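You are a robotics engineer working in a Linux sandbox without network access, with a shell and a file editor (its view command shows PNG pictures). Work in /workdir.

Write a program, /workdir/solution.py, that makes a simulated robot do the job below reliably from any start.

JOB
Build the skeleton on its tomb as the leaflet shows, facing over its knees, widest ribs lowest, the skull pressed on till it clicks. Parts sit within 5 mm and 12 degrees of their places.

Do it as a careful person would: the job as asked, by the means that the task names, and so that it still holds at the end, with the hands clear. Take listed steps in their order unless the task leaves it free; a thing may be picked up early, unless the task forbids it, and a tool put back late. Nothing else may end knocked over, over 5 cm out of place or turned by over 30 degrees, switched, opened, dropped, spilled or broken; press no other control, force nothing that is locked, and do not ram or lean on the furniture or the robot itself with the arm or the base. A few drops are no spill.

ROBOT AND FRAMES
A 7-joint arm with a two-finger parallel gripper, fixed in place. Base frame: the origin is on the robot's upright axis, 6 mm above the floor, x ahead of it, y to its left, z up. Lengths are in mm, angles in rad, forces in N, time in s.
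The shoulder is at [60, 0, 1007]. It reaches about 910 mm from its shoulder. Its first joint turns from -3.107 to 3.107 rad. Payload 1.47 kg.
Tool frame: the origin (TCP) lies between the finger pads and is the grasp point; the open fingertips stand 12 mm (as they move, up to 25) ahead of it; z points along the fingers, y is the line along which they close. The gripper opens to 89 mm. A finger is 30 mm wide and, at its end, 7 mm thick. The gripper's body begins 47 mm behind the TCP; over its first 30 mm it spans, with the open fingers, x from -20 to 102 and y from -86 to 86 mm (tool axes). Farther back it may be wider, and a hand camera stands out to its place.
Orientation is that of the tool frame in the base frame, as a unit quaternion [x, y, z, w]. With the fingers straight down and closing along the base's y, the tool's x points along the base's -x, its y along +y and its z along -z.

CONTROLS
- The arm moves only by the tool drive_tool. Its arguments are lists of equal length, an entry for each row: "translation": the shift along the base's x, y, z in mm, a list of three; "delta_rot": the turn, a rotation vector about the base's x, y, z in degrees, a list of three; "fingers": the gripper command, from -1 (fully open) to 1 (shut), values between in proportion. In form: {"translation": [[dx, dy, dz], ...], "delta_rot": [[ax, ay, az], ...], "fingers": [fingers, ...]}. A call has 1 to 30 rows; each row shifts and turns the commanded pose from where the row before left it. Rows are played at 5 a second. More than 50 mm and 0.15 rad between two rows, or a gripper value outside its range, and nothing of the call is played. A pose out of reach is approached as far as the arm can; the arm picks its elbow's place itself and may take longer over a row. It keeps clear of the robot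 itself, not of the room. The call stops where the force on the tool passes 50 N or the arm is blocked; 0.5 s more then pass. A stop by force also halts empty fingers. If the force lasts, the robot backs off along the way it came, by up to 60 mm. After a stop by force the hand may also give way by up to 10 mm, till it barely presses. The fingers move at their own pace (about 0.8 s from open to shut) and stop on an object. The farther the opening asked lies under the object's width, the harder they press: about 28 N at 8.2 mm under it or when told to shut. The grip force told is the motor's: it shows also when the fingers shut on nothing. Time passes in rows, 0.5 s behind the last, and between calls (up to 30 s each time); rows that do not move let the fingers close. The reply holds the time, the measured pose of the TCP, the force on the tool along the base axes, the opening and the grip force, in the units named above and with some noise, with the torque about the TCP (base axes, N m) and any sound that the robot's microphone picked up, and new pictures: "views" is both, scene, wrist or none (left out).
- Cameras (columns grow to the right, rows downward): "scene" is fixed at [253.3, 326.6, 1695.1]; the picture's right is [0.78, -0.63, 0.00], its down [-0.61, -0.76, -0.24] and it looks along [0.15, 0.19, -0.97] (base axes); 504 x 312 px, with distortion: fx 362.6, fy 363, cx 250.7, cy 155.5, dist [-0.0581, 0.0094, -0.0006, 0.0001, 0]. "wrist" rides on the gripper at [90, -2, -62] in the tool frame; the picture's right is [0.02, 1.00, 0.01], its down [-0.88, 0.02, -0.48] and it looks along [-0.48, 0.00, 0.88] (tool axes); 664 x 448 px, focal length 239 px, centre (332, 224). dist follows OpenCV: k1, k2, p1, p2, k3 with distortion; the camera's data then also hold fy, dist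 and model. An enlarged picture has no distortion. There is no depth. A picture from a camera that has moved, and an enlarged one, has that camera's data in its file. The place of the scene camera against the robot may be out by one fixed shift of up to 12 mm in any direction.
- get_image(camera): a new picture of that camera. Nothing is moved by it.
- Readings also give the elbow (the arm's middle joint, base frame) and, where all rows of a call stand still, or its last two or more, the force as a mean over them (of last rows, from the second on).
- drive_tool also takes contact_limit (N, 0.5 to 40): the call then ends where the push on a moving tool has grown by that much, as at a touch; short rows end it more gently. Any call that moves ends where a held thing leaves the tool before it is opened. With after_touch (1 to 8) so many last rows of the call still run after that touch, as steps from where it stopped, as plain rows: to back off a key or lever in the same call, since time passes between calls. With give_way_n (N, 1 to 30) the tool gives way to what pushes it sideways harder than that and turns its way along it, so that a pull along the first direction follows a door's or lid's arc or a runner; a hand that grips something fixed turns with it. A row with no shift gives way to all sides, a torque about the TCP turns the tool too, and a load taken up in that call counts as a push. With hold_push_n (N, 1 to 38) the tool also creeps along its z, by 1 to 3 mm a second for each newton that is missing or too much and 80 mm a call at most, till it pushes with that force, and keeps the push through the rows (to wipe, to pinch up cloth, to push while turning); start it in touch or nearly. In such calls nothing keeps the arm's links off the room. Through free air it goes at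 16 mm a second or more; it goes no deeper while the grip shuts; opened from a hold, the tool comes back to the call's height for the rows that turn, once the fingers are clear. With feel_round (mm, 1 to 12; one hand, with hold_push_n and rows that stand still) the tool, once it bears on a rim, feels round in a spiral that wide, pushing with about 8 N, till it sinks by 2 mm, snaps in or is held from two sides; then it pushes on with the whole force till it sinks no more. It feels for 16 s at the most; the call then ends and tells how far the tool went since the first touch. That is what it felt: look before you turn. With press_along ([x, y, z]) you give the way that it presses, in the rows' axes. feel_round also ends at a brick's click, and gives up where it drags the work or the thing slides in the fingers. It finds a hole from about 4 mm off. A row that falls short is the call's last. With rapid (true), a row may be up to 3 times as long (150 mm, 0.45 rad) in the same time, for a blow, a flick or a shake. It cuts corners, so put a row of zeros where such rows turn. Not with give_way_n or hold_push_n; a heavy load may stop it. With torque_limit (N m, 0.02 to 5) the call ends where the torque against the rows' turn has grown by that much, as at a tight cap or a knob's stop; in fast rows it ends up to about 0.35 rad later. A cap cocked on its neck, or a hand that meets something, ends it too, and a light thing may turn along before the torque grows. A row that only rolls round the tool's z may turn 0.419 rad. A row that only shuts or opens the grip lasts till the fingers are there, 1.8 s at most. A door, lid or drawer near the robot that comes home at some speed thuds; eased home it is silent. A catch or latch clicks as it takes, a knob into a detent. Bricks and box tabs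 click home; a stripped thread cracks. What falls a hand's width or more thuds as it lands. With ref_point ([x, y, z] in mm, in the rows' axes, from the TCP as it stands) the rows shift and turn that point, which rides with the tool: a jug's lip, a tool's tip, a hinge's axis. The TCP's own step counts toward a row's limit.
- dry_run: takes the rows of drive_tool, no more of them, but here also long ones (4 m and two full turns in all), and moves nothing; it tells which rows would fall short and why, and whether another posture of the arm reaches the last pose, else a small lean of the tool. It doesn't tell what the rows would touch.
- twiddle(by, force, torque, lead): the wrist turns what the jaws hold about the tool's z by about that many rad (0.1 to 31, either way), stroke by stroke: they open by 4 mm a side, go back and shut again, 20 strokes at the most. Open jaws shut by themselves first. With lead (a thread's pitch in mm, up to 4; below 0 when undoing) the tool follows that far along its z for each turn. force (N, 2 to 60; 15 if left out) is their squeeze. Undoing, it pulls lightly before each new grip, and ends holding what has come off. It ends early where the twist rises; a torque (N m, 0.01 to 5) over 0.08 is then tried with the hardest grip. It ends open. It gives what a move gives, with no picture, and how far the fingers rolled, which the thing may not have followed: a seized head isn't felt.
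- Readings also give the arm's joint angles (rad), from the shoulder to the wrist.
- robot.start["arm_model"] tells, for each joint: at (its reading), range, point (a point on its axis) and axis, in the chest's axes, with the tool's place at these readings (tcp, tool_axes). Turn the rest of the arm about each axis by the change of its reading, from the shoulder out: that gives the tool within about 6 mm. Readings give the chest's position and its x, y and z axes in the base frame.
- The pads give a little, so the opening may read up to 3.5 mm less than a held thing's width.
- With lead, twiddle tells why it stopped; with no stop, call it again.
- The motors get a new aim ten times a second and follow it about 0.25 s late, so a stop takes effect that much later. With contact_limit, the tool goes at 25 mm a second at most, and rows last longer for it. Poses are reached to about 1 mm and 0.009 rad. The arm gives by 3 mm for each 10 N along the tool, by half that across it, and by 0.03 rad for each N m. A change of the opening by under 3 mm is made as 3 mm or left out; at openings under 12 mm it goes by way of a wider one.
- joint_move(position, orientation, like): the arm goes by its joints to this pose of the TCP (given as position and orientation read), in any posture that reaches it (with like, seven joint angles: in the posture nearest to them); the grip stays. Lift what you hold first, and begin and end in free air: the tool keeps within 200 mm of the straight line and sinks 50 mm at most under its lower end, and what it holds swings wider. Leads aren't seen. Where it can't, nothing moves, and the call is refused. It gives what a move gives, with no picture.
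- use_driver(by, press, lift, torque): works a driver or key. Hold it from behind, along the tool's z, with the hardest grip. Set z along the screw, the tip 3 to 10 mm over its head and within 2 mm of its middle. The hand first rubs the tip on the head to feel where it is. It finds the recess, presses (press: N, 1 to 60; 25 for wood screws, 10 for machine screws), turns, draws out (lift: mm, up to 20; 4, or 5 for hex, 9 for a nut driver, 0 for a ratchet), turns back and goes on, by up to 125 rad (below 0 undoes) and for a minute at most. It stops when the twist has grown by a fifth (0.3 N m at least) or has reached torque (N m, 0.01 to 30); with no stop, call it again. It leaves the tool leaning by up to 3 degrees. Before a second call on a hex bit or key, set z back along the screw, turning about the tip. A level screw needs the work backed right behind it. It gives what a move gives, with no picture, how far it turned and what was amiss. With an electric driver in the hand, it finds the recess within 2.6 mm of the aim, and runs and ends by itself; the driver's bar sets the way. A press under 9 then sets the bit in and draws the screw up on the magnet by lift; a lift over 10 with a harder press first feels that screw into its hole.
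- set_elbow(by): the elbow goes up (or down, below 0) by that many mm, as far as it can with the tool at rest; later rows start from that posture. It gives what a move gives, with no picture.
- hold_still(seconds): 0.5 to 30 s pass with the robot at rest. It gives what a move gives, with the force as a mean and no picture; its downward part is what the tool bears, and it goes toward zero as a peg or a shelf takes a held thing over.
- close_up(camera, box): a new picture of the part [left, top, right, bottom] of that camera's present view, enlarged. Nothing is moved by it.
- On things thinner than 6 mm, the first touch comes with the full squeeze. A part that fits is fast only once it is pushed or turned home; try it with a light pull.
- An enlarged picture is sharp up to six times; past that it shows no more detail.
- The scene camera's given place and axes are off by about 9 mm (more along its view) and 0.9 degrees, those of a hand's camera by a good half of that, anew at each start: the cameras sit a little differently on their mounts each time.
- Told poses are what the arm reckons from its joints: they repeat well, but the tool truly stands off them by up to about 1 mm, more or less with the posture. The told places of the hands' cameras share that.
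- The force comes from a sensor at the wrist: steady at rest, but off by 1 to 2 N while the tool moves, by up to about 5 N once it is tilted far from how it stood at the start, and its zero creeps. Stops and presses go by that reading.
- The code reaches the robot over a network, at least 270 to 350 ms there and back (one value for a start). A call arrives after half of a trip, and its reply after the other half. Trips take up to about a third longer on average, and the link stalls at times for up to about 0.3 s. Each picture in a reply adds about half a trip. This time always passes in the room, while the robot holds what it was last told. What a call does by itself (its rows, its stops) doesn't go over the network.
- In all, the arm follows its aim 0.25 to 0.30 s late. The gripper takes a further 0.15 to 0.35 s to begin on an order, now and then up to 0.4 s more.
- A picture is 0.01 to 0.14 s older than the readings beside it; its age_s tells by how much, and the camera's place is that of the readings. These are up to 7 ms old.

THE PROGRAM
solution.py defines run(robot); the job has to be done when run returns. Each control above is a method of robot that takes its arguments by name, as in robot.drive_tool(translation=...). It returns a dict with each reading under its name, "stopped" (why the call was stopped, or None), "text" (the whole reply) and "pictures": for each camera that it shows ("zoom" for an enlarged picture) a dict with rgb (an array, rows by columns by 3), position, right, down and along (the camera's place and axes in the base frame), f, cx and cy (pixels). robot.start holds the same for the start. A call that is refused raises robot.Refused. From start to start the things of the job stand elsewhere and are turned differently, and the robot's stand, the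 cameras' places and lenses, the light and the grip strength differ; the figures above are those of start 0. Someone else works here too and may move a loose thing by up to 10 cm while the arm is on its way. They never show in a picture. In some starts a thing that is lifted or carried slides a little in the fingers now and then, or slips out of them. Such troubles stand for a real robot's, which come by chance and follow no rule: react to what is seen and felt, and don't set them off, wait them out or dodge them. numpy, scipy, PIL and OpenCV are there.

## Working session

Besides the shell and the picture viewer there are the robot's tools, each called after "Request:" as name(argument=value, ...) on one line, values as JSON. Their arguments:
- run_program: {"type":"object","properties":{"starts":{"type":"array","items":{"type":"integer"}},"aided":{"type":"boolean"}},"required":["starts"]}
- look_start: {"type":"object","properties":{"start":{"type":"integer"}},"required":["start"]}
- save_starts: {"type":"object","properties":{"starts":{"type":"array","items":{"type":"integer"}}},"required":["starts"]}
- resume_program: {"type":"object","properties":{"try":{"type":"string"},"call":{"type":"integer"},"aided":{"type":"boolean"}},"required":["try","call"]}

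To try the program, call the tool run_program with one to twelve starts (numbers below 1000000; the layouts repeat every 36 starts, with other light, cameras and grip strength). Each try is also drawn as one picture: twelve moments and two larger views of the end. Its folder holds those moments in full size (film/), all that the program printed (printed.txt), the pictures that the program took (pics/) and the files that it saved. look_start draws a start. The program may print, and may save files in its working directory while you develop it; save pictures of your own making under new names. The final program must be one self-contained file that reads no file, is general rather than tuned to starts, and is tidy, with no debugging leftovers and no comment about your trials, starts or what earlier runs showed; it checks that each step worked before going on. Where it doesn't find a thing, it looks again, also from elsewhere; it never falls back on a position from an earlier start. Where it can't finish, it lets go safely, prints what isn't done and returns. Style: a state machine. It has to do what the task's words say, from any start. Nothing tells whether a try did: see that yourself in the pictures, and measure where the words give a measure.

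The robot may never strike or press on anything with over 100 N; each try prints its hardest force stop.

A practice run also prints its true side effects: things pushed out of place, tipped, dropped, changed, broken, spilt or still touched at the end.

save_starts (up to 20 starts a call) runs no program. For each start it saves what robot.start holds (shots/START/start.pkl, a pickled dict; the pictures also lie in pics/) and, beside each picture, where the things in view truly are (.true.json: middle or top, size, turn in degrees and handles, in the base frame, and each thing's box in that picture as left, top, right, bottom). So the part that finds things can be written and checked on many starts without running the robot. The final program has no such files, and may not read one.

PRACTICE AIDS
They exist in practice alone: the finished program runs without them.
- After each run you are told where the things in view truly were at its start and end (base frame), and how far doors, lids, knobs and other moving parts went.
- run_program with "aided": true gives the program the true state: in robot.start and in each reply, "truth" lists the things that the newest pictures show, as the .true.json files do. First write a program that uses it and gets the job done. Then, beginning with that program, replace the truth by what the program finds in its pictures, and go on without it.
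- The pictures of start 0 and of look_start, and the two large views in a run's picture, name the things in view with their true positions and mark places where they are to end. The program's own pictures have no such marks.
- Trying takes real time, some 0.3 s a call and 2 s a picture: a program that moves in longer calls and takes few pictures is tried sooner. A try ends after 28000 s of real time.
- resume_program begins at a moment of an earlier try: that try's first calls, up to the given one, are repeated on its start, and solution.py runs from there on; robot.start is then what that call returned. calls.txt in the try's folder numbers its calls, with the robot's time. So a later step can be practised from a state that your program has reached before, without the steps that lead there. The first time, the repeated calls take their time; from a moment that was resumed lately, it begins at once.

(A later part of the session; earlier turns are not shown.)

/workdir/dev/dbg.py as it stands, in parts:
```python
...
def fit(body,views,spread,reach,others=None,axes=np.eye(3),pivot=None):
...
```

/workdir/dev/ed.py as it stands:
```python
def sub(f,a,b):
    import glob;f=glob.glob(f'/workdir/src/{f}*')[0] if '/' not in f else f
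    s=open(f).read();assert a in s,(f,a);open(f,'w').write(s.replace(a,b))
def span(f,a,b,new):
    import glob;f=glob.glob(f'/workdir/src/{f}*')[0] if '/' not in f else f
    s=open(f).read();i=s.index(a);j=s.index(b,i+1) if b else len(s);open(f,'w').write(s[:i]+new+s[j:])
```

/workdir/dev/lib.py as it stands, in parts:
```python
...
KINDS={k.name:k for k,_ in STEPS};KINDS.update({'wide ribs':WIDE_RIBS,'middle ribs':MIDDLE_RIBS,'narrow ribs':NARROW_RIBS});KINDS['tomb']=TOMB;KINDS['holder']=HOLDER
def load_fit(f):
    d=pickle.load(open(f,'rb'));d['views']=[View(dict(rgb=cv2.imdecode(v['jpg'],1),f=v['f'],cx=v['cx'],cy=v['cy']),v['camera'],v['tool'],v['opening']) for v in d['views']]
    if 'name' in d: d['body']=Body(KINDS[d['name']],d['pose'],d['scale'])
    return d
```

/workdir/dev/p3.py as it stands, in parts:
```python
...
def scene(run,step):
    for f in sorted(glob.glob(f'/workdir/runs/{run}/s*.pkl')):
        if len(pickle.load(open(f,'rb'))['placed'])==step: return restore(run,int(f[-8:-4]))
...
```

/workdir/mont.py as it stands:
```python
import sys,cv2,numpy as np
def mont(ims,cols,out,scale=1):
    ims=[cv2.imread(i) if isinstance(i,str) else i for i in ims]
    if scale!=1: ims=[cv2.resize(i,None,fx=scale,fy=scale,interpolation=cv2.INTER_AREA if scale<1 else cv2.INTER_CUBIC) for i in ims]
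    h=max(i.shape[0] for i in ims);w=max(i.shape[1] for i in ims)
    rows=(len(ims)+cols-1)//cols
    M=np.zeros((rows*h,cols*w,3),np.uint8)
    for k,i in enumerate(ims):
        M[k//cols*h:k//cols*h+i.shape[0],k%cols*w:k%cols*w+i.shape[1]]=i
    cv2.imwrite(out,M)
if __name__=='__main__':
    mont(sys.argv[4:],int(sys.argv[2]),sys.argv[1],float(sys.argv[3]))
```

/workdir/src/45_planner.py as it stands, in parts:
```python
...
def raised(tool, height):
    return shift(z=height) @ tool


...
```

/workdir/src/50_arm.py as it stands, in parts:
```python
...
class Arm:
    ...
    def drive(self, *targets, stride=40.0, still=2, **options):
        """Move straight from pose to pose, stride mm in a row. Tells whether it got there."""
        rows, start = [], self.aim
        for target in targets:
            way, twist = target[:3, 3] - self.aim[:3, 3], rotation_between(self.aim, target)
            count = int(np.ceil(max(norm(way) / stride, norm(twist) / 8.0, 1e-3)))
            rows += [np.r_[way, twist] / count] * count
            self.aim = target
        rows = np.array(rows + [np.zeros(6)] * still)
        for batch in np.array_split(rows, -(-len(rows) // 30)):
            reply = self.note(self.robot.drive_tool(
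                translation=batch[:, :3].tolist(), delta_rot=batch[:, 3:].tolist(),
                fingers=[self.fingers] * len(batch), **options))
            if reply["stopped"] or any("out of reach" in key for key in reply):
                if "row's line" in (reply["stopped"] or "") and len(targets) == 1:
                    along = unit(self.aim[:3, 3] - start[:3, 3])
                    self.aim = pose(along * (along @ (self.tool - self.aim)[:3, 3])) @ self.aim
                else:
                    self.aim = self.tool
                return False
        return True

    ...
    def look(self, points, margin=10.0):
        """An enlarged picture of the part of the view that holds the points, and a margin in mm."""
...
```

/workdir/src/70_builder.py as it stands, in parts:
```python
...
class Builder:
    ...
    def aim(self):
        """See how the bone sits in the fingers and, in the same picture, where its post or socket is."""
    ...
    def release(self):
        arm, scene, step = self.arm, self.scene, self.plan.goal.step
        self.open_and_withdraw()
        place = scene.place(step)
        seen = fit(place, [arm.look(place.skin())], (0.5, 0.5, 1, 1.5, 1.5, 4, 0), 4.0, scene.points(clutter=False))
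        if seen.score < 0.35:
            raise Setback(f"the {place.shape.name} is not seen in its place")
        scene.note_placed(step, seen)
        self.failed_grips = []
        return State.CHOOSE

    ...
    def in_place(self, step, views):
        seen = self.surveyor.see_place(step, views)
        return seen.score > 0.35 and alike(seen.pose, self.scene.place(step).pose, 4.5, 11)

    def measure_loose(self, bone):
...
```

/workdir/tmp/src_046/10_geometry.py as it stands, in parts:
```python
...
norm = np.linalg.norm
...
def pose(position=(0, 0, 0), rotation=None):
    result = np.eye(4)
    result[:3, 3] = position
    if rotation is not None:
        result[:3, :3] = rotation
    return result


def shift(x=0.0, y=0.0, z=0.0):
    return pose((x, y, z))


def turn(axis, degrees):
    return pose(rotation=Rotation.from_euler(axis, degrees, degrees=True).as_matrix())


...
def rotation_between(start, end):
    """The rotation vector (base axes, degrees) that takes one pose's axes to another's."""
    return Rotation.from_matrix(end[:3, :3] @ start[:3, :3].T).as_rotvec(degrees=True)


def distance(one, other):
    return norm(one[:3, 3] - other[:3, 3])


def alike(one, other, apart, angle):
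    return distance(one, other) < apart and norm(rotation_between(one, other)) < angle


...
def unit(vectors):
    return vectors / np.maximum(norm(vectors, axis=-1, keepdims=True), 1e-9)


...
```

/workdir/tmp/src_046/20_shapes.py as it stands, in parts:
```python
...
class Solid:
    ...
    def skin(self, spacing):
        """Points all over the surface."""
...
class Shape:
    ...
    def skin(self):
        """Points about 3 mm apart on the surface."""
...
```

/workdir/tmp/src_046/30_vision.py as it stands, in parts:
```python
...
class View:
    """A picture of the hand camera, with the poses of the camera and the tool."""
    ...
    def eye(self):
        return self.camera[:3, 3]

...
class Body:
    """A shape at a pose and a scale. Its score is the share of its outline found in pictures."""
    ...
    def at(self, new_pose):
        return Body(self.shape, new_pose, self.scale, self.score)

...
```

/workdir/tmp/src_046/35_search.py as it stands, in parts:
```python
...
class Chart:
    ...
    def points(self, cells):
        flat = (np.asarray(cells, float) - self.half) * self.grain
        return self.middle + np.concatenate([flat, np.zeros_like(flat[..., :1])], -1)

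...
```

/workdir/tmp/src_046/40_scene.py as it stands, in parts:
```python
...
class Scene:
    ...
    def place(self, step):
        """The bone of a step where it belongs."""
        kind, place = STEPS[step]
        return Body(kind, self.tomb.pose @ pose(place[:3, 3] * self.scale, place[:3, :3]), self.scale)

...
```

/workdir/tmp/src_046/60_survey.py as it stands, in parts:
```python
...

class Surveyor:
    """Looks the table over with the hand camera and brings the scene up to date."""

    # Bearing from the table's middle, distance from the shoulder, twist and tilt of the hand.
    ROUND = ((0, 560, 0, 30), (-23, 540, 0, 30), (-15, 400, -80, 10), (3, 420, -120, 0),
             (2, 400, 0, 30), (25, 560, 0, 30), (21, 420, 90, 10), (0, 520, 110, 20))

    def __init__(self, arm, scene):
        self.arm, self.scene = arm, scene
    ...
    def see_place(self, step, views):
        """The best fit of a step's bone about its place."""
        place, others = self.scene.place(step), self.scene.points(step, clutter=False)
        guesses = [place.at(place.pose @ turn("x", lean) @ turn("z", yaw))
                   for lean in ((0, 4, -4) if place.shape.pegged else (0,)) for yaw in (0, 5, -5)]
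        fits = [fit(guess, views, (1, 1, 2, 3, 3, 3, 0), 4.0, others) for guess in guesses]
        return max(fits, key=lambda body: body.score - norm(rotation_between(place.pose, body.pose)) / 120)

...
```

View /workdir/tmp/v1.png

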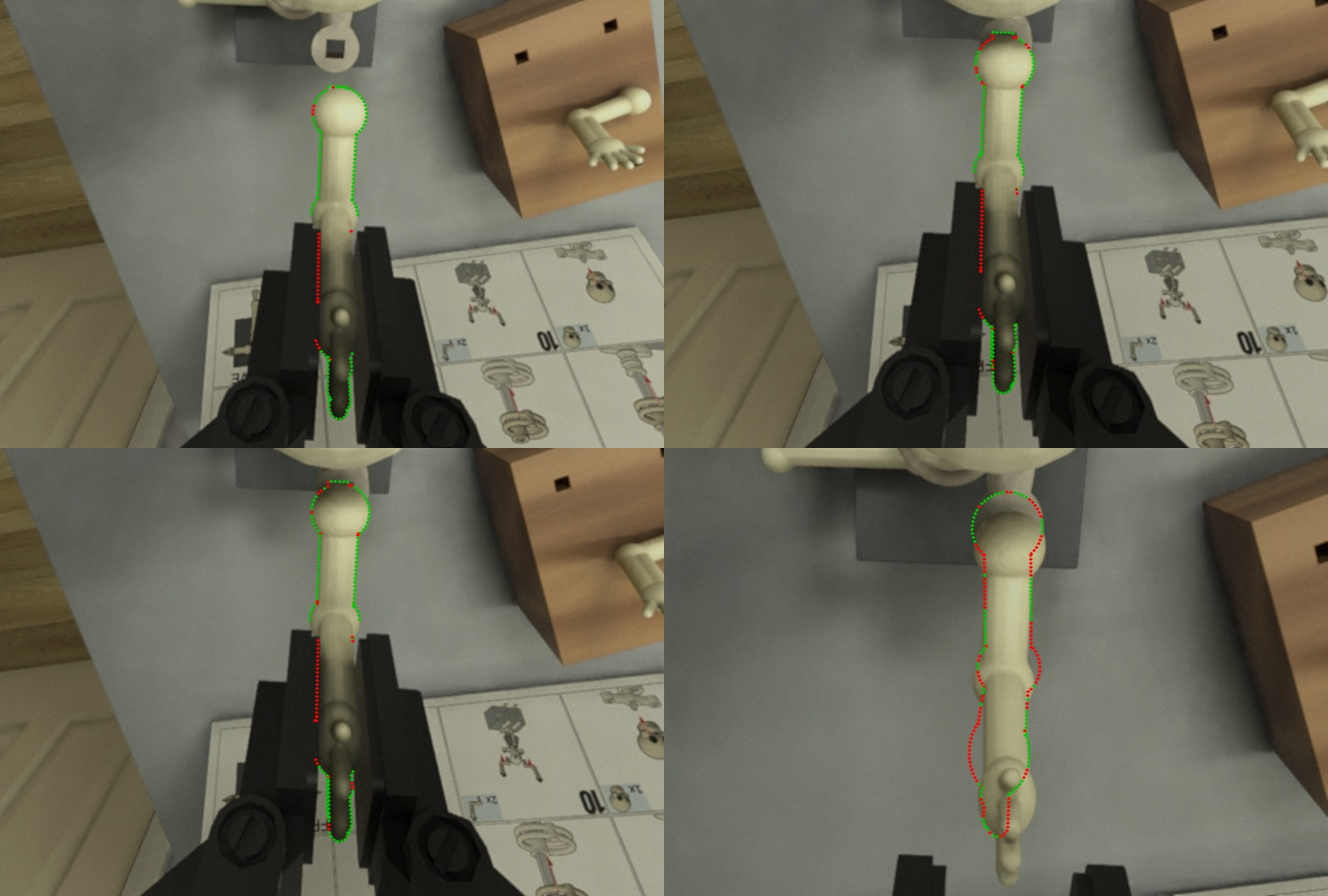

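```bash
cd /workdir && grep -E 'KEY c4(67|68|69|70|71|72|73)' runs/049_start26/log.txt | cut -c1-420; echo; cat runs/04[2-9]_*/log.txt runs/03[5-9]_*/log.txt | grep -E 'KEY|STOP' | sed -E 's/c[0-9]+//; s/[-0-9.]+/N/g' | cut -c1-260 | sort | uniq -c | sort -rn | head -12; echo; python3 - <<'E'
import glob,re,numpy as np
R={}
for f in sorted(glob.glob('runs/04[2-9]_*/log.txt')+glob.glob('runs/03[1-9]_*/log.txt')):
    L=open(f).read().split('\n')
    for i,l in enumerate(L):
        m=re.match(r'\s+fit#(\d+) release (.*) (\d\.\d\d) d \[(.*?)\]',l)
        if m:
            e=re.search(r'err \[(.*?)\]',L[i-1]);e=np.array(e[1].split(),float) if e else np.zeros(3)
            R.setdefault(m[2],[]).append((float(m[3]),round(float(np.hypot(*e[:2])),1),float(e[2]),f[5:16],int(m[1])))
for k,v in R.items():
    print(k,len(v),np.percentile([x[0] for x in v],[2,10,50]).round(2),'low:',sorted(v)[:4],'side:',sorted(v,key=lambda x:-x[1])[:3])
E
```

```text
   KEY c467 stopped in row 11 : the force on the tool changed by as much as was asked; the commanded pose now lies on the row's line, as far along as the tool got
   KEY c470 stopped in row 4 : the force on the tool changed by as much as was asked; the commanded pose now lies on the row's line, as far along as the tool got
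   KEY c471 stopped in row 4 : the force on the tool changed by as much as was asked; the commanded pose now lies on the row's line, as far along as the tool got
   KEY c472 stopped in row 3 : the force on the tool changed by as much as was asked; the commanded pose now lies on the row's line, as far along as the tool got

   1124    KEY  stops so far : N, the hardest at N N
    125    KEY  stopped in row N : the force on the tool changed by as much as was asked; the commanded pose now lies on the row's line, as far along as the tool got
     51    KEY  heard : snap
     23    STOP INJECTED left the tool at [N, N, N]
     21    STOP stopped in row N: the held thing left the tool; the commanded pose is now the measured one
     21    KEY  stopped in row N : the held thing left the tool; the commanded pose is now the measured one
     17    KEY  heard : thud
      2    KEY  out of reach, approached as far as the arm can : row N (row N: the arm is stretched; short by N mm and N rad)
      2    KEY  heard : thud, thud
      1    STOP the force on the tool passed its limit at N N (the readings are from after the stop); the commanded pose is now the measured one
      1    STOP stopped in row N: the force on the tool passed its limit at N N (the readings are from after the stop); the commanded pose is now the measured one
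      1    KEY  stopped in row N : the force on the tool passed its limit at N N (the readings are from after the stop); the commanded pose is now the measured one

leg 156 [0.93 0.94 0.98] low: [(0.86, 0.5, 0.5, '035_start50', 16), (0.89, 0.6, -0.5, '032_start45', 23), (0.91, 0.4, 0.8, '035_start50', 25), (0.93, 0.0, 0.0, '048_start26', 376)] side: [(0.94, 2.1, 0.8, '035_start40', 14), (1.0, 1.4, -0.8, '049_start60', 23), (0.97, 1.3, 1.9, '035_start40', 162)]
pelvis 76 [0.74 0.81 0.86] low: [(0.7, 0.2, 1.7, '039_start82', 65), (0.72, 1.2, 1.9, '032_start46', 104), (0.75, 0.3, 0.8, '031_start16', 34), (0.76, 0.4, 1.3, '042_start92', 104)] side: [(0.84, 1.6, 2.0, '039_start77', 312), (0.89, 1.3, 0.3, '035_start54', 38), (0.72, 1.2, 1.9, '032_start46', 104)]
vertebra 147 [0.6  0.63 0.79] low: [(0.44, 0.9, -0.5, '039_start77', 340), (0.55, 0.2, 1.9, '035_start43', 323), (0.59, 0.6, -0.3, '049_start67', 50), (0.6, 0.3, 0.0, '032_start44', 184)] side: [(0.83, 1.6, 0.2, '035_start47', 67), (0.88, 1.6, 0.9, '035_start49', 186), (0.72, 1.3, -0.2, '032_start42', 54)]
wide ribs 9 [0.88 0.9  0.92] low: [(0.88, 0.4, -0.5, '031_start17', 63), (0.9, 0.3, -0.2, '031_start20', 61), (0.9, 0.4, 0.4, '031_start14', 61), (0.92, 0.6, 0.9, '031_start23', 61)] side: [(0.94, 0.9, -0.0, '031_start16', 61), (0.92, 0.8, 0.7, '031_start18', 63), (0.96, 0.7, 1.8, '031_start21', 109)]
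middle ribs 9 [0.83 0.86 0.9 ] low: [(0.82, 0.3, -0.7, '031_start20', 70), (0.87, 0.6, 0.1, '031_start16', 70), (0.89, 0.7, -0.1, '031_start15', 70), (0.9, 0.2, -0.5, '031_start21', 118)] side: [(0.89, 0.7, -0.1, '031_start15', 70), (0.87, 0.6, 0.1, '031_start16', 70), (0.97, 0.6, -0.0, '031_start2/', 68)]
narrow ribs 9 [0.81 0.85 0.91] low: [(0.8, 0.6, 0.2, '031_start20', 100), (0.86, 0.4, -0.5, '031_start21', 127), (0.89, 0.4, 0.2, '031_start2/', 82), (0.9, 1.4, -0.1, '031_start16', 79)] side: [(0.9, 1.4, -0.1, '031_start16', 79), (0.8, 0.6, 0.2, '031_start20', 100), (0.89, 0.4, 0.2, '031_start2/', 82)]
shoulder bone 71 [0.91 0.91 0.94] low: [(0.89, 0.4, -0.6, '042_start84', 103), (0.91, 0.0, 0.0, '048_start26', 664), (0.91, 0.4, -0.7, '049_start26', 512), (0.91, 0.5, 0.2, '037_start54', 92)] side: [(0.91, 1.1, -0.3, '031_start2/', 105), (0.92, 0.9, -0.6, '031_start23', 88), (0.97, 0.9, -0.9, '035_start50', 88)]
skull 70 [0.84 0.88 0.93] low: [(0.84, 0.3, 4.2, '049_start61', 111), (0.84, 0.5, 3.8, '049_start68', 716), (0.84, 0.6, 2.9, '049_start63', 99), (0.86, 0.3, 0.0, '042_start85', 99)] side: [(0.88, 1.2, 4.2, '035_start43', 404), (0.93, 1.1, 3.3, '035_start38', 393), (0.95, 1.0, 3.9, '031_start2/', 114)]
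arm 139 [0.52 0.86 0.96] low: [(0.43, 4.9, -0.6, '049_start26', 1093), (0.45, 0.6, 0.2, '035_start51', 291), (0.48, 0.2, 0.3, '048_start33', 106), (0.53, 0.5, 0.2, '049_start69', 188)] side: [(0.43, 4.9, -0.6, '049_start26', 1093), (0.94, 1.6, 0.5, '035_start43', 413), (0.92, 1.4, 0.2, '037_start57', 201)]
wide rib ring 62 [0.84 0.9  0.94] low: [(0.84, 0.4, -0.3, '032_start40', 690), (0.84, 0.6, -1.4, '035_start40', 779), (0.85, 0.2, 3.3, '037_start40', 272), (0.88, 0.3, 0.1, '035_start48', 198)] side: [(0.93, 1.1, 0.5, '049_start62', 61), (0.96, 0.9, 0.7, '032_start42', 63), (0.94, 0.9, -0.0, '032_start44', 202)]
middle rib ring 62 [0.81 0.85 0.89] low: [(0.79, 0.0, 0.0, '048_start26', 627), (0.81, 0.5, -0.3, '035_start48', 207), (0.83, 0.1, -0.8, '049_start61', 75), (0.83, 0.2, -0.4, '042_start87', 70)] side: [(0.86, 1.2, -0.0, '042_start85', 72), (0.89, 0.9, -0.2, '032_start41', 70), (0.94, 0.9, -0.4, '037_start56', 70)]
narrow rib ring 62 [0.82 0.85 0.9 ] low: [(0.81, 0.6, -0.1, '037_start40', 295), (0.82, 0.3, -0.3, '042_start93', 99), (0.83, 0.4, 0.3, '049_start26', 503), (0.83, 0.4, 0.5, '032_start22', 165)] side: [(0.92, 1.1, 0.2, '037_start47', 79), (0.93, 0.9, -0.5, '032_start39', 84), (0.89, 0.9, -0.1, '037_start58', 86)]
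```

```bash
cd /workdir/dev && cat lib.py | cut -c1-220 && grep -n -A8 'def alike' ../src/10_geometry.py && cat > q11.py <<'E'
from lib import *
import re
def load(f):
    d=pickle.load(open(f,'rb'));V=[]
    for v in d['views']:
        V.append(View(dict(rgb=cv2.imdecode(v['jpg'],1),f=v['f'],cx=v['cx'],cy=v['cy']),v['camera'],v['tool'],v['opening']))
    return d,V
def see(place,views,others):
    G=[place.at(raised(place.pose,h)@turn('x',l)@turn('z',y)) for h in (0,5) for l in (0,4,-4) for y in (0,5,-5)]
    F=[fit(g,views,(1,1,2,3,3,3,0),4.0,others) for g in G]
    return max(F,key=lambda b:b.score-norm(rotation_between(place.pose,b.pose))/120)
out=[]
for f in sorted(glob.glob('../runs/04[89]_*/log.txt'))+['../runs/035_start51/log.txt']:
    for l in open(f):
        m=re.match(r'\s+fit#(\d+) release (%s) (\d\.\d\d)'%sys.argv[1],l)
        if m:
            d,V=load(f[:-7]+f'f{int(m[1]):03d}.pkl');p=Body(KINDS[d['name']],d['pose'],d['scale']);s=see(p,V,d['others'])
            out.append((round(distance(p.pose,s.pose),1),f[8:19],int(m[1]),m[3],round(s.score,2),(s.position-p.position).round(1),round(norm(rotation_between(p.pose,s.pose)),1)))
out.sort(key=lambda x:-x[0]);print(len(out))
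for o in out:
    if o in out[:4] or float(o[3])<.7 or o[4]<.8: print(*o)
E
(python3 q11.py arm > ../tmp/qa.txt 2>&1 & python3 q11.py leg > ../tmp/qb.txt 2>&1; wait); cat ../tmp/q[ab].txt
```

```text
import glob,pickle,sys,json,time
sys.path.insert(0,'/workdir');sys.path.insert(0,'/workdir/dev')
from mont import mont
import cal0
for _f in sorted(glob.glob(__import__('os').environ.get('SRC','/workdir/src')+'/*.py')): exec(compile(open(_f).read(),_f,'exec'))
np.set_printoptions(precision=2,suppress=True,linewidth=200)
def load_old(run):
    L=pickle.load(open(f'/workdir/runs/{run}/log.pkl','rb'))
    x=cal0.calibrate([l['pic'] for l in L if l['tag'] in('cal','mid')])[0]
    fix=pose(x[3:6],Rotation.from_rotvec(x[:3]/1000).as_matrix())
    told=lambda p:pose(p['position'],Rotation.from_matrix(np.array([p['right'],p['down'],p['along']]).T).as_matrix())
    M=np.mean([inv(pose(l['p'],l['R']))@told(l['pic']) for l in L if l['tag']=='cal'],0);M[:3,:3]=Rotation.from_matrix(M[:3,:3]).as_matrix()
    V=[]
    for l in L:
        w=l['pic']['rgb'].shape[1]>600;c=told(l['pic'])
        v=View(l['pic'],c@fix if w else c,c@inv(M) if w else pose(l['p'],l['R']),l.get('opening') or 88.8);v.tag=l['tag'];v.truth=l.get('truth');V.append(v)
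    return V
def truth(s):
    T={}
    for c in('scene','wrist'):
        for t in json.load(open(f'/workdir/shots/{s}/pics/000_{c}.true.json'))['things']: T[(t['name'],tuple(t['centre']))]=t
    return list(T.values())
def draw(view,bodies,k=1,others=None,text='',crop=False):
    im=cv2.resize(view.rgb[:,:,::-1],None,fx=k,fy=k,interpolation=cv2.INTER_CUBIC).copy();P=[]
    for b in bodies:
        s=outline(b,view,None if others is None else view.depths(others))
        if not len(s.pixels): continue
        o,t=find_edges(view,s,6);ok=(t*(np.abs(o)<(0.7+0.2*view.f/s.depth)[:,None])).max(1)
        for p,g in zip(s.pixels,ok): cv2.circle(im,tuple(np.round(((p+.5)*k-.5)*8).astype(int)),7,(0,200,0) if g>.5 else (0,0,255),-1,cv2.LINE_AA,3)
        P.append(s.pixels*k)
    if crop and P:
        P=np.vstack(P);a=np.maximum(P.min(0)-25,0).astype(int);b=(P.max(0)+25).astype(int);im=im[a[1]:b[1],a[0]:b[0]].copy()
    cv2.putText(im,text,(5,15),0,.5,(0,0,255))
    return im
def ortho(view,T,half,res=8,grid=5):
    "picture of the plane z=0 of frame T with a mm grid"
    hx,hy=half if np.ndim(half) else (half,half)
    xs=np.arange(-hx,hx,1/res);ys=np.arange(hy,-hy,-1/res);X,Y=np.meshgrid(xs,ys)
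    uv=view.project(apply(T,np.dstack([X,Y,0*X])))[0].astype(np.float32)
    im=cv2.remap(view.rgb[:,:,::-1].copy(),uv,None,cv2.INTER_CUBIC);ov=im.copy()
    for g in range(-200,200,grid):
        c=(0,0,255) if g==0 else (255,0,0) if g%10==0 else (255,200,0)
        cv2.line(ov,(int((g+hx)*res),0),(int((g+hx)*res),9999),c);cv2.line(ov,(0,int((hy-g)*res)),(9999,int((hy-g)*res)),c)
    return cv2.addWeighted(im,.75,ov,.25,0)
def load_pic(f,fix=np.eye(4),opening=88.8):
    import os
    def rd(f):
        j=json.load(open(f.replace('.png','.json')));j['rgb']=cv2.imread(f)[:,:,::-1];return j
    j=rd(f);c=camera_pose(j)
    M=pose([90,-2,-62],Rotation.from_matrix(np.array([[0,1,0],[-.88,0,-.48],[-.48,0,.88]]).T).as_matrix())
    return View(j,c@fix,c@inv(M),opening)
KINDS={k.name:k for k,_ in STEPS};KINDS.update({'wide ribs':WIDE_RIBS,'middle ribs':MIDDLE_RIBS,'narrow ribs':NARROW_RIBS});KINDS['tomb']=TOMB;KINDS['holder']=HOLDER
def load_fit(f):
    d=pickle.load(open(f,'rb'));d['views']=[View(dict(rgb=cv2.imdecode(v['jpg'],1),f=v['f'],cx=v['cx'],cy=v['cy']),v['camera'],v['tool'],v['opening']) for v in d['views']]
    if 'name' in d: d['body']=Body(KINDS[d['name']],d['pose'],d['scale'])
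    return d
68:def alike(one, other, apart, angle):
69-    return distance(one, other) < apart and norm(rotation_between(one, other)) < angle
70-
71-
72-def between(start, end, share):
73-    """The start pose, shifted by a share of the way to the end pose."""
74-    return pose(share * (end[:3, 3] - start[:3, 3])) @ start
75-
76-
34
4.4 049_start26 1093 0.43 0.86 [1.3 1.8 3.7] 8.3
3.2 048_start33 106 0.48 0.7 [-2.5  1.7  1. ] 8.1
3.1 049_start69 188 0.53 0.69 [-2.4  2.1  0. ] 5.4
3.0 048_start33 115 0.72 0.72 [ 0.7 -1.4  2.5] 2.4
2.6 035_start51 291 0.45 0.65 [1.8 1.  1.7] 7.2
2.3 049_start61 120 0.72 0.77 [ 2.   1.2 -0. ] 1.2
2.1 048_start25 255 0.73 0.78 [ 1.8  1.1 -0.3] 1.7
34
1.7 049_start26 442 0.97 0.96 [ 0.  -0.4  1.6] 3.3
1.6 049_start66 16 0.99 0.99 [0.2 0.3 1.5] 3.5
1.4 048_start26 376 0.93 0.92 [0.5 0.3 1.2] 3.7
1.3 048_start26 17 0.98 0.98 [ 0.4 -0.6  1.1] 3.0
```

```bash
cd /workdir/runs && python3 -c "
import cv2,numpy as np
r=lambda d,n:cv2.imread(f'{d}/f{n}.jpg')[:,:664]
cv2.imwrite('/workdir/tmp/v1.png',np.vstack([np.hstack([r('048_start33',106),r('049_start69',188)]),np.hstack([r('048_start33',115),r('049_start61',120)])]))"; grep -B12 -A1 'fit#106 ' 048_start33/log.txt | cut -c1-200; grep -B1 -A2 'fit#188 ' 049_start69/log.txt | cut -c1-200; grep 'plan arm' 048_start33/log.txt 049_start69/log.txt 049_start61/log.txt 048_start25/log.txt| cut -c1-140
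```

```text
   fit#99 fitted arm 0.92 d [ 0.4 -0.9 -1.3] r [2.7 0.  0.1] 
   fit#100 fitted arm 0.91 d [ 0.5 -0.8 -1.4] r [2.7 0.  0. ] 
   fit#101 measure_seat shoulder bone 0.88 d [-0.2  0.5 -0. ] r [-0.1  0.3 -0.4] 
[800s c389] INSERT step 10
   fit#102 fitted arm 0.90 d [ 0.1  0.  -0.2] r [ 0.1 -0.  -0.1] 
   fit#103 fitted arm 0.91 d [ 0.1  0.  -0.2] r [ 0.1 -0.  -0.2] 
   drive True err [0.2 0.3 0.1] F [ 0.6  0.4 -0.1] op 12.5
   fit#104 fitted arm 0.86 d [ 0. -0. -0.] r [ 0. -0. -0.] 
   fit#105 fitted arm 0.86 d [ 0. -0. -0.] r [ 0.  0. -0.] 
   drive True err [ 0.2 -0.   0.3] F [ 0.7  0.5 -0.2] op 12.5
[812s c396] RELEASE step 10
   drive True err [ 0.2 -0.   0.3] F [ 0.6  0.6 -0. ] op 19.2
   fit#106 release arm 0.48 d [-2.   0.8 -2.5] r [-0.3  3.8  2.8] 
[817s c399] CHOOSE step 11
   drive True err [0.4 0.3 0.2] F [ 1.   0.  -0.1] op 19.2
   fit#188 release arm 0.53 d [-2.   1.3 -2.9] r [-0.6  3.9  2.2] 
[972s c471] CHOOSE step 11
   cpu 7.8
048_start33/log.txt:   plan arm w 12.6 mid [12.   0.  10.9] lean 21/19 sw 0.0/-1.35 aside 23 to 10 cost 19.39 x [0.1 1.  0.3]
048_start33/log.txt:   plan arm w 12.6 mid [ 9.   0.  10.9] lean 29/27 sw 0.0/0.0 aside 31 to 11 cost 8.91 x [0.1 0.9 0.4]
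049_start69/log.txt:   plan arm w 12.6 mid [12.   0.  10.9] lean 21/19 sw 0.0/-1.35 aside 23 to 10 cost 19.40 x [0.1 1.  0.3]
049_start69/log.txt:   plan arm w 12.6 mid [ 9.   0.  10.9] lean 29/27 sw 0.0/0.0 aside 32 to 11 cost 8.92 x [0.1 0.9 0.4]
049_start61/log.txt:   plan arm w 11.1 mid [ 0.   0.  10.9] lean 27/30 sw 0.0/0.0 aside 0 to 11 cost 4.49 x [ 0.9 -0.   0.5]
049_start61/log.txt:   plan arm w 10.2 mid [ 0.   0.  10.9] lean 3/1 sw 0.0/0.0 aside 15 to 10 cost 0.70 x [-1. -0.  0.]
048_start25/log.txt:   plan arm w 11.1 mid [ 0.   0.  10.9] lean 27/30 sw 0.0/0.0 aside 0 to 11 cost 4.50 x [0.9 0.  0.5]
048_start25/log.txt:   plan arm w 10.2 mid [ 0.   0.  10.9] lean 3/1 sw 0.0/0.0 aside 15 to 10 cost 0.70 x [-1.  0.  0.]
```

View /workdir/tmp/v1.png

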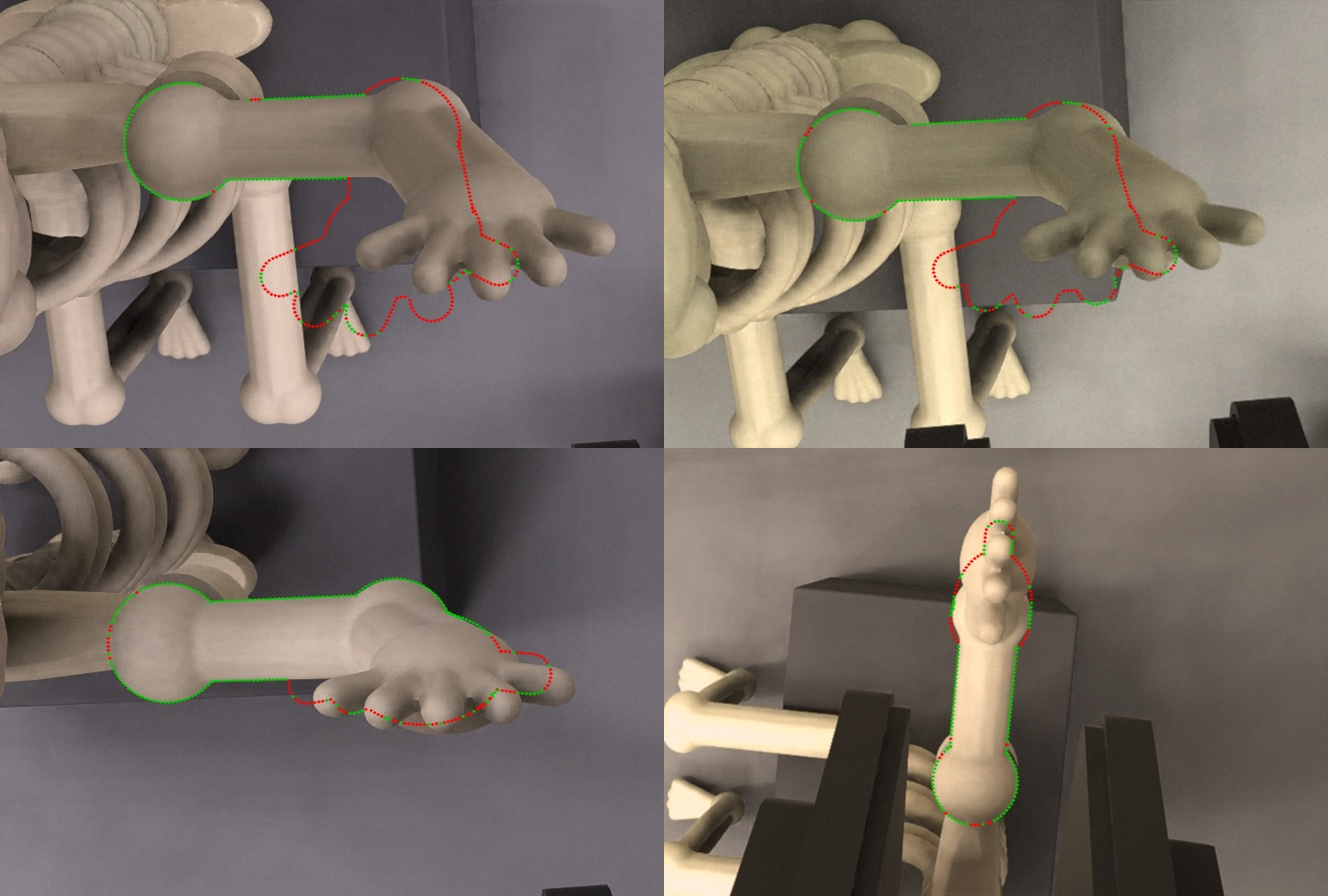

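```bash
cd /workdir/dev && python3 - <<'E'
from ed import *
sub('/workdir/dev/q11.py',"raised(place.pose,h)@turn('x',l)","raised(place.pose,h)@turn(place.shape.tumbles_about,3)@turn('x',l)")
sub('/workdir/dev/q11.py',"'../runs/04[89]_*/log.txt'","'../runs/04[289]_*/log.txt'")
E
(python3 q11.py arm > ../tmp/qa.txt 2>&1 & python3 q11.py leg > ../tmp/qb.txt 2>&1; wait); cat ../tmp/q[ab].txt; cd ..; python3 - <<'E'
import glob,re,numpy as np
for f in sorted(glob.glob('runs/04[289]_*/log.txt')):
    t=open(f).read();t=t[t.rfind('INSPECT'):]
    M=re.findall(r'see_place (.*) (\d\.\d\d) d \[(.*?)\] r \[(.*?)\]',t);o=[]
    for i in range(0,len(M),9 if len(M)==54 else 1):pass
    G=[];
    for n,s,d,r in M:
        k=9 if n in('leg','arm') else 3
        if not G or len(G[-1])==(9 if G[-1][0][0] in('leg','arm') else 3): G.append([])
        G[-1].append((n,float(s),np.linalg.norm(np.array(d.split(),float)),np.linalg.norm(np.array(r.split(),float))))
    print(f[5:16],re.search(r'measure_box tomb (\S+)',t)[1],*[f'{b[0][:3]} {b[1]:.2f}/{b[2]:.1f}' for b in (max(g,key=lambda x:x[1]) for g in G)])
E
```

```text
54
4.3 049_start26 1093 0.43 0.86 [1.3 1.8 3.7] 8.4
3.7 049_start69 188 0.53 0.72 [-2.8  2.1  1.1] 5.5
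2.3 049_start61 120 0.72 0.78 [ 2.   1.1 -0. ] 1.4
2.2 042_start89 110 0.98 0.97 [ 1.5 -0.7 -1.4] 6.3
2.1 048_start25 255 0.73 0.78 [ 1.7  1.1 -0.5] 1.9
2.1 048_start33 106 0.48 0.7 [-1.7  1.  -0.5] 5.3
1.3 035_start51 291 0.45 0.96 [1.3 0.3 0.2] 2.4
1.1 042_start92 185 0.54 0.92 [-0.9 -0.1  0.6] 4.4
54
1.6 049_start26 442 0.97 0.96 [ 0.1 -0.4  1.5] 3.2
1.5 049_start66 16 0.99 0.99 [0.1 0.3 1.5] 3.6
1.4 048_start26 376 0.93 0.92 [0.5 0.3 1.3] 3.7
1.4 049_start67 23 0.98 0.99 [ 0.2 -0.1  1.3] 3.2
042_start83 0.88 leg 0.89/0.4 leg 0.88/0.5 sho 0.79/0.6 sku 0.82/2.1 arm 0.93/0.2 arm 0.86/1.0
042_start84 0.80 leg 0.95/1.7 leg 0.96/1.4 sho 0.74/1.2 sku 0.79/2.2 arm 0.88/0.5 arm 0.72/1.3
042_start85 0.88 leg 0.93/0.7 leg 0.90/0.5 sho 0.75/1.0 sku 0.92/2.3 arm 0.86/1.0 arm 0.86/0.5
042_start87 0.85 leg 0.88/0.9 leg 0.84/1.1 sho 0.59/0.9 sku 0.81/2.0 arm 0.82/0.3 arm 0.80/0.9
042_start88 0.85 leg 0.89/0.6 leg 0.88/0.6 sho 0.83/0.5 sku 0.88/2.0 arm 0.92/0.9 arm 0.91/0.4
042_start89 0.89 leg 0.87/1.7 leg 0.94/0.5 sho 0.78/0.5 sku 0.88/2.1 arm 0.94/0.6 arm 0.77/0.8
042_start90 0.83 leg 0.86/0.4 leg 0.84/0.7 sho 0.75/0.8 sku 0.85/1.4 arm 0.83/1.1 arm 0.85/0.8
042_start91 0.89 leg 0.91/0.4 leg 0.91/0.6 sho 0.81/0.5 sku 0.92/1.5 arm 0.89/1.1 arm 0.90/0.5
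042_start92 0.87 leg 0.93/0.3 leg 0.90/0.5 sho 0.77/0.6 sku 0.91/2.1 arm 0.89/1.1 arm 0.87/0.7
042_start93 0.91 leg 0.90/0.9 leg 0.89/0.4 sho 0.75/0.4 sku 0.91/1.9 arm 0.85/0.7 arm 0.87/0.8
048_start25 0.89 leg 0.93/0.4 leg 0.90/0.3 sho 0.66/0.2 sku 0.91/1.7 arm 0.93/0.6 arm 0.80/0.5
048_start26 0.62 leg 0.74/4.2 leg 0.84/1.8 sho 0.50/0.9 sku 0.65/2.1 arm 0.77/1.3 arm 0.76/2.0
048_start33 0.91 leg 0.96/0.7 leg 0.91/0.8 sho 0.89/0.5 sku 0.79/2.4 arm 0.93/0.3 arm 0.92/1.1
048_start34 0.73 leg 0.84/0.8 leg 0.90/0.8 sho 0.74/1.0 sku 0.71/1.3 arm 0.80/1.5 arm 0.68/0.5
049_start26 0.49 leg 0.71/1.5 leg 0.76/2.0 sho 0.55/1.8 sku 0.58/3.0 arm 0.49/2.5 arm 0.65/1.4
049_start60 0.76 leg 0.87/0.6 leg 0.84/0.8 sho 0.73/0.6 sku 0.67/2.4 arm 0.77/2.0 arm 0.82/1.0
049_start61 0.86 leg 0.95/0.6 leg 0.90/0.5 sho 0.80/1.1 sku 0.85/2.5 arm 0.87/0.9 arm 0.84/0.6
049_start62 0.89 leg 0.93/0.9 leg 0.94/0.8 sho 0.68/0.4 sku 0.91/2.0 arm 0.88/0.6 arm 0.90/0.9
049_start63 0.67 leg 0.65/1.6 leg 0.67/1.7 sho 0.60/2.4 sku 0.61/2.7 arm 0.69/0.6 arm 0.78/1.8
049_start64 0.80 leg 0.89/0.8 leg 0.88/1.1 sho 0.93/0.7 sku 0.81/0.9 arm 0.92/0.5 arm 0.88/1.0
049_start65 0.92 leg 0.88/0.6 leg 0.92/0.5 sho 0.83/0.5 sku 0.83/1.6 arm 0.91/0.8 arm 0.92/0.7
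049_start66 0.71 leg 0.86/1.0 leg 0.89/1.4 sho 0.74/0.5 sku 0.83/1.8 arm 0.90/0.8 arm 0.83/1.1
049_start67 0.81 leg 0.97/0.5 leg 0.98/0.6 sho 0.78/1.1 sku 0.86/2.3 arm 0.90/1.3 arm 0.89/0.7
049_start68 0.89 leg 0.94/0.4 leg 0.95/0.2 sho 0.69/0.9 sku 0.87/2.0 arm 0.80/0.9 arm 0.83/0.9
049_start69 0.90 leg 0.90/0.5 leg 0.80/0.5 sho 0.84/0.6 sku 0.87/1.8 arm 0.87/0.6 arm 0.87/1.2
049_start70 0.76 leg 0.81/1.3 leg 0.90/1.0 sho 0.79/0.9 sku 0.88/2.3 arm 0.94/0.9 arm 0.94/0.8
```

```bash
cd /workdir && awk '/INSPECT/{f=1} f' runs/049_start26/log.txt | grep -E 'travel' | cut -c1-200; awk '/INSPECT/{f=1} f' runs/049_start63/log.txt | grep -E 'travel|measure_box' | cut -c1-200; cd dev; cat > q12.py <<'E'
from lib import *
import re
for run in ('049_start26','048_start26','049_start63','049_start66','049_start62'):
    t=open(f'../runs/{run}/log.txt').read();n=int(re.findall(r'fit#(\d+) measure_box',t)[-1]);d=load_fit(f'../runs/{run}/f{n:03d}.pkl')
    for v in d['views']:
        r=fit(d['body'],[v],(3,3,0,0,0,2,0),3.,d['others']);print(run,round(r.score,2),(r.position-d['body'].position).round(2),'eye',(v.eye-d['body'].position).round(),'cam',((r.position-d['body'].position)@v.camera[:3,:3]).round(2))
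E
python3 q12.py; cd ..; python3 - <<'E'
import glob,re,numpy as np
R={}
for f in glob.glob('runs/04[2-9]_*/log.txt')+glob.glob('runs/03[2-9]_*/log.txt'):
    for n,s,d,r in re.findall(r'release (.*) (\d\.\d\d) d \[(.*?)\] r \[(.*?)\]',open(f).read()):
        R.setdefault(n,[]).append([np.linalg.norm(np.array(x.split(),float)) for x in (d,r)])
for k,v in R.items(): print(k,np.max(v,0).round(1))
E
```

```text
     travel [ 304.  258. 1027.] -> [ 337.  231. 1040.] lean 30 () want [ 0.69 -0.82  0.    2.7   0.01  0.74 -0.03] got [ 0.68 -0.82  0.01  2.7   0.03  0.74 -0.03] c506
     travel [ 336.  231. 1040.] -> [ 108.  295. 1040.] lean 30 () want [ 1.65 -0.27  0.    2.11 -0.28  1.74  2.57] got [ 1.56 -0.27  0.08  2.11 -0.27  1.74  2.56] c510
     travel [ 108.  295. 1040.] -> [ 495.  124. 1061.] lean 10 () want [ 0.28 -0.23  0.    2.07  0.    1.14 -0.01] got [ 0.28 -0.23  0.    2.06  0.    1.13 -0.01] c515
     travel [ 291.  444. 1027.] -> [ 302.  344. 1040.] lean 30 () want [ 0.96 -0.57  0.    2.55 -0.01  0.63  0.02] got [ 0.94 -0.57  0.02  2.55  0.01  0.63  0.01] c438
     travel [ 302.  344. 1040.] -> [ 463.  230. 1060.] lean 10 () want [ 0.52 -0.19  0.    2.03 -0.    1.13  0.01] got [ 0.5  -0.19  0.02  2.03  0.    1.13  0.01] c442
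     travel [ 463.  230. 1060.] -> [  98.  384. 1031.] lean 50 () want [ 1.8   0.21  0.    1.71 -0.5   1.94  2.51] got [ 1.75  0.21  0.05  1.71 -0.5   1.95  2.52] c447
   fit#118 measure_box tomb 0.67 d [-0.7  1.2  0. ] r [ 0.   0.  -0.1] 
049_start26 0.84 [ 1.22 -0.24  0.  ] eye [ -2. -16. 393.] cam [ 1.   -0.73 -0.04]
049_start26 0.8 [1.41 1.2  0.  ] eye [-229.  -24.  393.] cam [-1.85 -0.    0.08]
049_start26 0.74 [ 0.49 -0.44  0.  ] eye [ 197. -131.  390.] cam [ 0.57 -0.3  -0.14]
048_start26 0.9 [ 0.88 -0.81  0.  ] eye [  1. -13. 391.] cam [ 1.2  -0.09 -0.05]
048_start26 0.66 [ 0.11 -1.97  0.  ] eye [  -3. -239.  393.] cam [ 0.43  1.81 -0.65]
048_start26 0.93 [ 1.41 -0.85  0.  ] eye [-116.  185.  389.] cam [1.62 0.29 0.02]
049_start63 0.9 [-0.34  1.21  0.  ] eye [ -6.  -8. 391.] cam [-1.   -0.76 -0.05]
049_start63 0.94 [-0.88  1.27  0.  ] eye [ 194. -121.  390.] cam [-1.53  0.16  0.1 ]
049_start63 0.92 [-0.79 -0.61  0.  ] eye [-228.   -8.  391.] cam [ 0.98  0.17 -0.07]
049_start66 0.85 [0.53 0.99 0.  ] eye [-26.  -3. 396.] cam [-0.05 -1.12 -0.07]
049_start66 0.93 [0.94 0.05 0.  ] eye [  89. -208.  395.] cam [ 0.93  0.17 -0.02]
049_start66 0.89 [-0.29  1.    0.  ] eye [-142.  199.  394.] cam [-0.5  -0.83 -0.37]
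049_start62 0.95 [0.19 0.12 0.  ] eye [ -1. -24. 395.] cam [ 0.02 -0.22 -0.  ]
049_start62 0.88 [-0.05 -0.12  0.  ] eye [-113.  178.  394.] cam [0.01 0.12 0.05]
049_start62 0.91 [ 0.14 -0.54  0.  ] eye [  -0. -250.  394.] cam [ 0.28  0.45 -0.17]
leg [1.6 4.5]
pelvis [3.6 3.2]
vertebra [ 2.5 13.7]
wide rib ring [3.1 3.5]
middle rib ring [3.  3.5]
narrow rib ring [2.4 3.2]
shoulder bone [1.4 3. ]
skull [4.6 2.2]
arm [3.8 6.6]
```

```bash
cd /workdir/dev && python3 - <<'E'
from ed import *
sub('60','''        """The best fit of a step's bone about its place."""
        place, others = self.scene.place(step), self.scene.points(step, clutter=False)
        guesses = [place.at(place.pose @ turn("x", lean) @ turn("z", yaw))
                   for lean in ((0, 4, -4) if place.shape.pegged else (0,)) for yaw in (0, 5, -5)]
''','''        """The best fit of a step's bone about its place. A limb droops in its socket, and may lean or stick high."""
        place, others = self.scene.place(step), self.scene.points(step, clutter=False)
        seats = [shift(z=height) @ turn(place.shape.tumbles_about, 3) @ turn("x", lean)
                 for height in (0, 5) for lean in (0, 4, -4)] if place.shape.pegged else [np.eye(4)]
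        guesses = [place.at(place.pose @ seat @ turn("z", yaw)) for seat in seats for yaw in (0, 5, -5)]
''')
sub('60','''class Surveyor:''','''def sits(seen, place):
    """Whether a bone is seen well enough, and near enough to its place."""
    return seen.score > 0.35 and alike(seen.pose, place.pose, 4.5, 11)


class Surveyor:''')
sub('70','''        seen = fit(place, [arm.look(place.skin())], (0.5, 0.5, 1, 1.5, 1.5, 4, 0), 4.0, scene.points(clutter=False))
        if seen.score < 0.35:
''','''        views = [arm.look(place.skin())]
        seen = (self.surveyor.see_place(step, views) if place.shape.pegged
                else fit(place, views, (0.5, 0.5, 1, 1.5, 1.5, 4, 0), 4.0, scene.points(clutter=False)))
        if not (sits(seen, place) if place.shape.pegged else seen.score > 0.35):
''')
sub('70','''        seen = self.surveyor.see_place(step, views)
        return seen.score > 0.35 and alike(seen.pose, self.scene.place(step).pose, 4.5, 11)
''','''        return sits(self.surveyor.see_place(step, views), self.scene.place(step))
''')
sub('50','''                if "row's line" in (reply["stopped"] or "") and len(targets) == 1:
                    along = unit(self.aim[:3, 3] - start[:3, 3])
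                    self.aim = pose(along * (along @ (self.tool - self.aim)[:3, 3])) @ self.aim
                else:
                    self.aim = self.tool
                return False
''','''                along = unit(self.aim[:3, 3] - start[:3, 3])
                on_line = pose(along * (along @ (self.tool - self.aim)[:3, 3])) @ self.aim
                touched = "row's line" in str(reply["stopped"]) and alike(on_line, self.tool, 1.8, 3)
                self.aim = on_line if touched else self.tool
                return False
''')
E
cd ..; awk 'length>120' src/*.py; grep -n -A4 'def unit' src/10_geometry.py; grep -v 'fit#' runs/049_start26/log.txt | grep -B12 -A22 'not seen well' | cut -c1-150; grep -B200 'not seen well' runs/049_start26/log.txt | grep 'fitted' | sort -k4,4nr | head -2;  grep -A2 'AIM step 9' runs/049_start26/log.txt | cut -c1-120
```

```text
100:def unit(vectors):
101-    return vectors / np.maximum(norm(vectors, axis=-1, keepdims=True), 1e-9)
102-
103-
104-def heading(degrees):
[674s c311] RELEASE step 8
   drive True err [ 0.2 -0.3 -0.7] F [-0.1  1.   1.4] op 25.7
[680s c314] CHOOSE step 9
   plan skull w 42.7 mid [0.  0.  9.6] lean 0/0 sw 0.0/0.0 aside 31 to 9 cost 0.69 x [ 0. -1.  0.]
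[680s c314] APPROACH step 9
     travel [344. 285. 986.] -> [153. 493. 836.] lean 0 (0.0,) want [ 1.38  0.28  0.    2.09 -0.    0.77 -1.58] got [ 1.33  0.28  0.06  2.09 -0.02  0.
[688s c319] GRIP step 9
   drive True err [ 0.5  0.2 -0.3] F [0.2 1.1 0.6] op 53.6
   drive True err [ 0.5  0.2 -0.1] F [0.1 1.1 0.7] op 42.8
[696s c322] CARRY step 9
     travel [152. 494. 801.] -> [351. 320. 984.] lean 0 (0.0,) want [ 0.83 -0.13  0.    2.14 -0.    1.14  1.88] got [ 1.05 -0.14 -0.21  2.13 -0.03  1.
[711s c327] AIM step 9
  !! Setback('the skull is not seen well in the fingers')
[711s c328] RECOVER step 9
   drive True err [0.1 0.  0. ] F [-3.6  4.   3.5] op 39.1
     travel [ 349.  322. 1006.] -> [185. 479. 823.] lean 10 () want [ 1.33  0.21  0.    2.29 -0.11  0.47  0.39] got [ 1.28  0.21  0.04  2.3  -0.13  0.
   KEY c339 stopped in row 10 : the force on the tool changed by as much as was asked; the commanded pose now lies on the row's line, as far along as 
   drive False err [ 0.2  0.5 38.1] F [-0.1  0.9  1.3] op 38.8
   drive True err [0.2 0.8 0. ] F [-0.1  1.1  0.8] op 49.6
[745s c341] SURVEY step 9
     travel [181. 473. 840.] -> [ 296.  508. 1042.] lean 30 () want [ 1.14 -0.08  0.    2.11 -0.    0.58  0.  ] got [ 1.14 -0.07  0.    2.12 -0.    0.
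     travel [ 296.  508. 1042.] -> [ 461.  361. 1042.] lean 30 () want [ 0.73 -0.14  0.    2.18 -0.    0.58  0.  ] got [ 0.71 -0.14  0.02  2.19  0.01 
     travel [ 462.  361. 1042.] -> [ 317.  306. 1042.] lean 10 () want [ 0.97 -0.28  0.    2.13 -0.18  1.29  1.54] got [ 0.97 -0.28 -0.    2.13 -0.18 
     travel [ 317.  307. 1042.] -> [ 217.  389. 1042.] lean 0 () want [ 1.19 -0.2   0.    2.04 -0.    1.3   2.09] got [ 1.17 -0.2   0.01  2.04  0.01  
     travel [ 217.  390. 1042.] -> [ 216.  368. 1042.] lean 30 () want [ 1.17 -0.65  0.    2.6  -0.    0.67  0.  ] got [ 1.16 -0.65  0.01  2.6   0.02 
     travel [ 216.  368. 1042.] -> [  60.  560. 1042.] lean 30 () want [ 1.57 -0.08  0.    2.11 -0.    0.58  0.  ] got [ 1.56 -0.08  0.01  2.12  0.   
     travel [  60.  560. 1042.] -> [  89.  419. 1042.] lean 10 () want [ 1.41 -0.19  0.    2.04  0.18  1.32 -1.71] got [ 1.38 -0.2   0.02  2.04  0.18 
     travel [  89.  419. 1042.] -> [ 279.  471. 1042.] lean 20 () want [ 0.99  0.27  0.    1.49  0.31  1.55 -2.09] got [ 0.96  0.27  0.04  1.49  0.3  
     travel [ 279.  472. 1042.] -> [ 344.  250. 1040.] lean 30 () want [ 0.72 -0.74  0.    2.66  0.01  0.7  -0.03] got [ 0.7  -0.74  0.02  2.66  0.03 
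     travel [ 344.  250. 1040.] -> [ 341.  258. 1040.] lean 30 () want [ 0.74 -0.73  0.    2.65  0.01  0.7  -0.03] got [ 0.74 -0.73  0.    2.65  0.01 
     travel [ 340.  258. 1040.] -> [ 303.  110. 1040.] lean 30 () want [-0.03 -0.72  0.    2.5   0.5   1.52 -1.91] got [-0.04 -0.72  0.01  2.5   0.5  
     travel [ 303.  110. 1040.] -> [ 358.  452. 1030.] lean 50 () want [ 1.31  0.16  0.    1.87 -0.93  1.28  1.92] got [ 1.25  0.16  0.07  1.86 -0.93 
     travel [ 358.  452. 1030.] -> [ 189.  451. 1040.] lean 30 () want [ 1.29 -0.38  0.    2.41  0.01  0.59 -0.02] got [ 1.26 -0.39  0.03  2.42  0.04 
     travel [ 189.  451. 1040.] -> [ 326.  183. 1040.] lean 30 () want [ 0.6  -1.    0.    2.77  0.02  0.84 -0.03] got [ 0.59 -0.99  0.01  2.77  0.03 
     travel [ 326.  184. 1040.] -> [ -94.  559. 1061.] lean 10 () want [ 1.78  0.52  0.    1.05  0.13  1.69 -2.33] got [ 1.75  0.52  0.06  1.06  0.1  
   fit#628 fitted skull 0.23 d [-0.2  3.6 -0.2] r [-8.1  3.7  4. ] 
   fit#640 fitted skull 0.23 d [ 0.3 -1.8  1.1] r [2.6 2.1 1.8] 
[711s c327] AIM step 9
   fit#514 fitted skull 0.14 d [ 0.7  1.7 -0.1] r [-4.4  1.1 -1.1] 
   fit#515 fitted skull 0.15 d [ 2.5  1.3 -0.3] r [-3.7  3.5 -3.3] 
--
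[885s c415] AIM step 9
   fit#660 fitted skull 0.95 d [ 0.4  0.3 -0.9] r [ 0.3  0.3 -0.2] 
   fit#661 fitted skull 0.95 d [ 0.4  0.3 -0.9] r [ 0.3  0.3 -0.2] 
```

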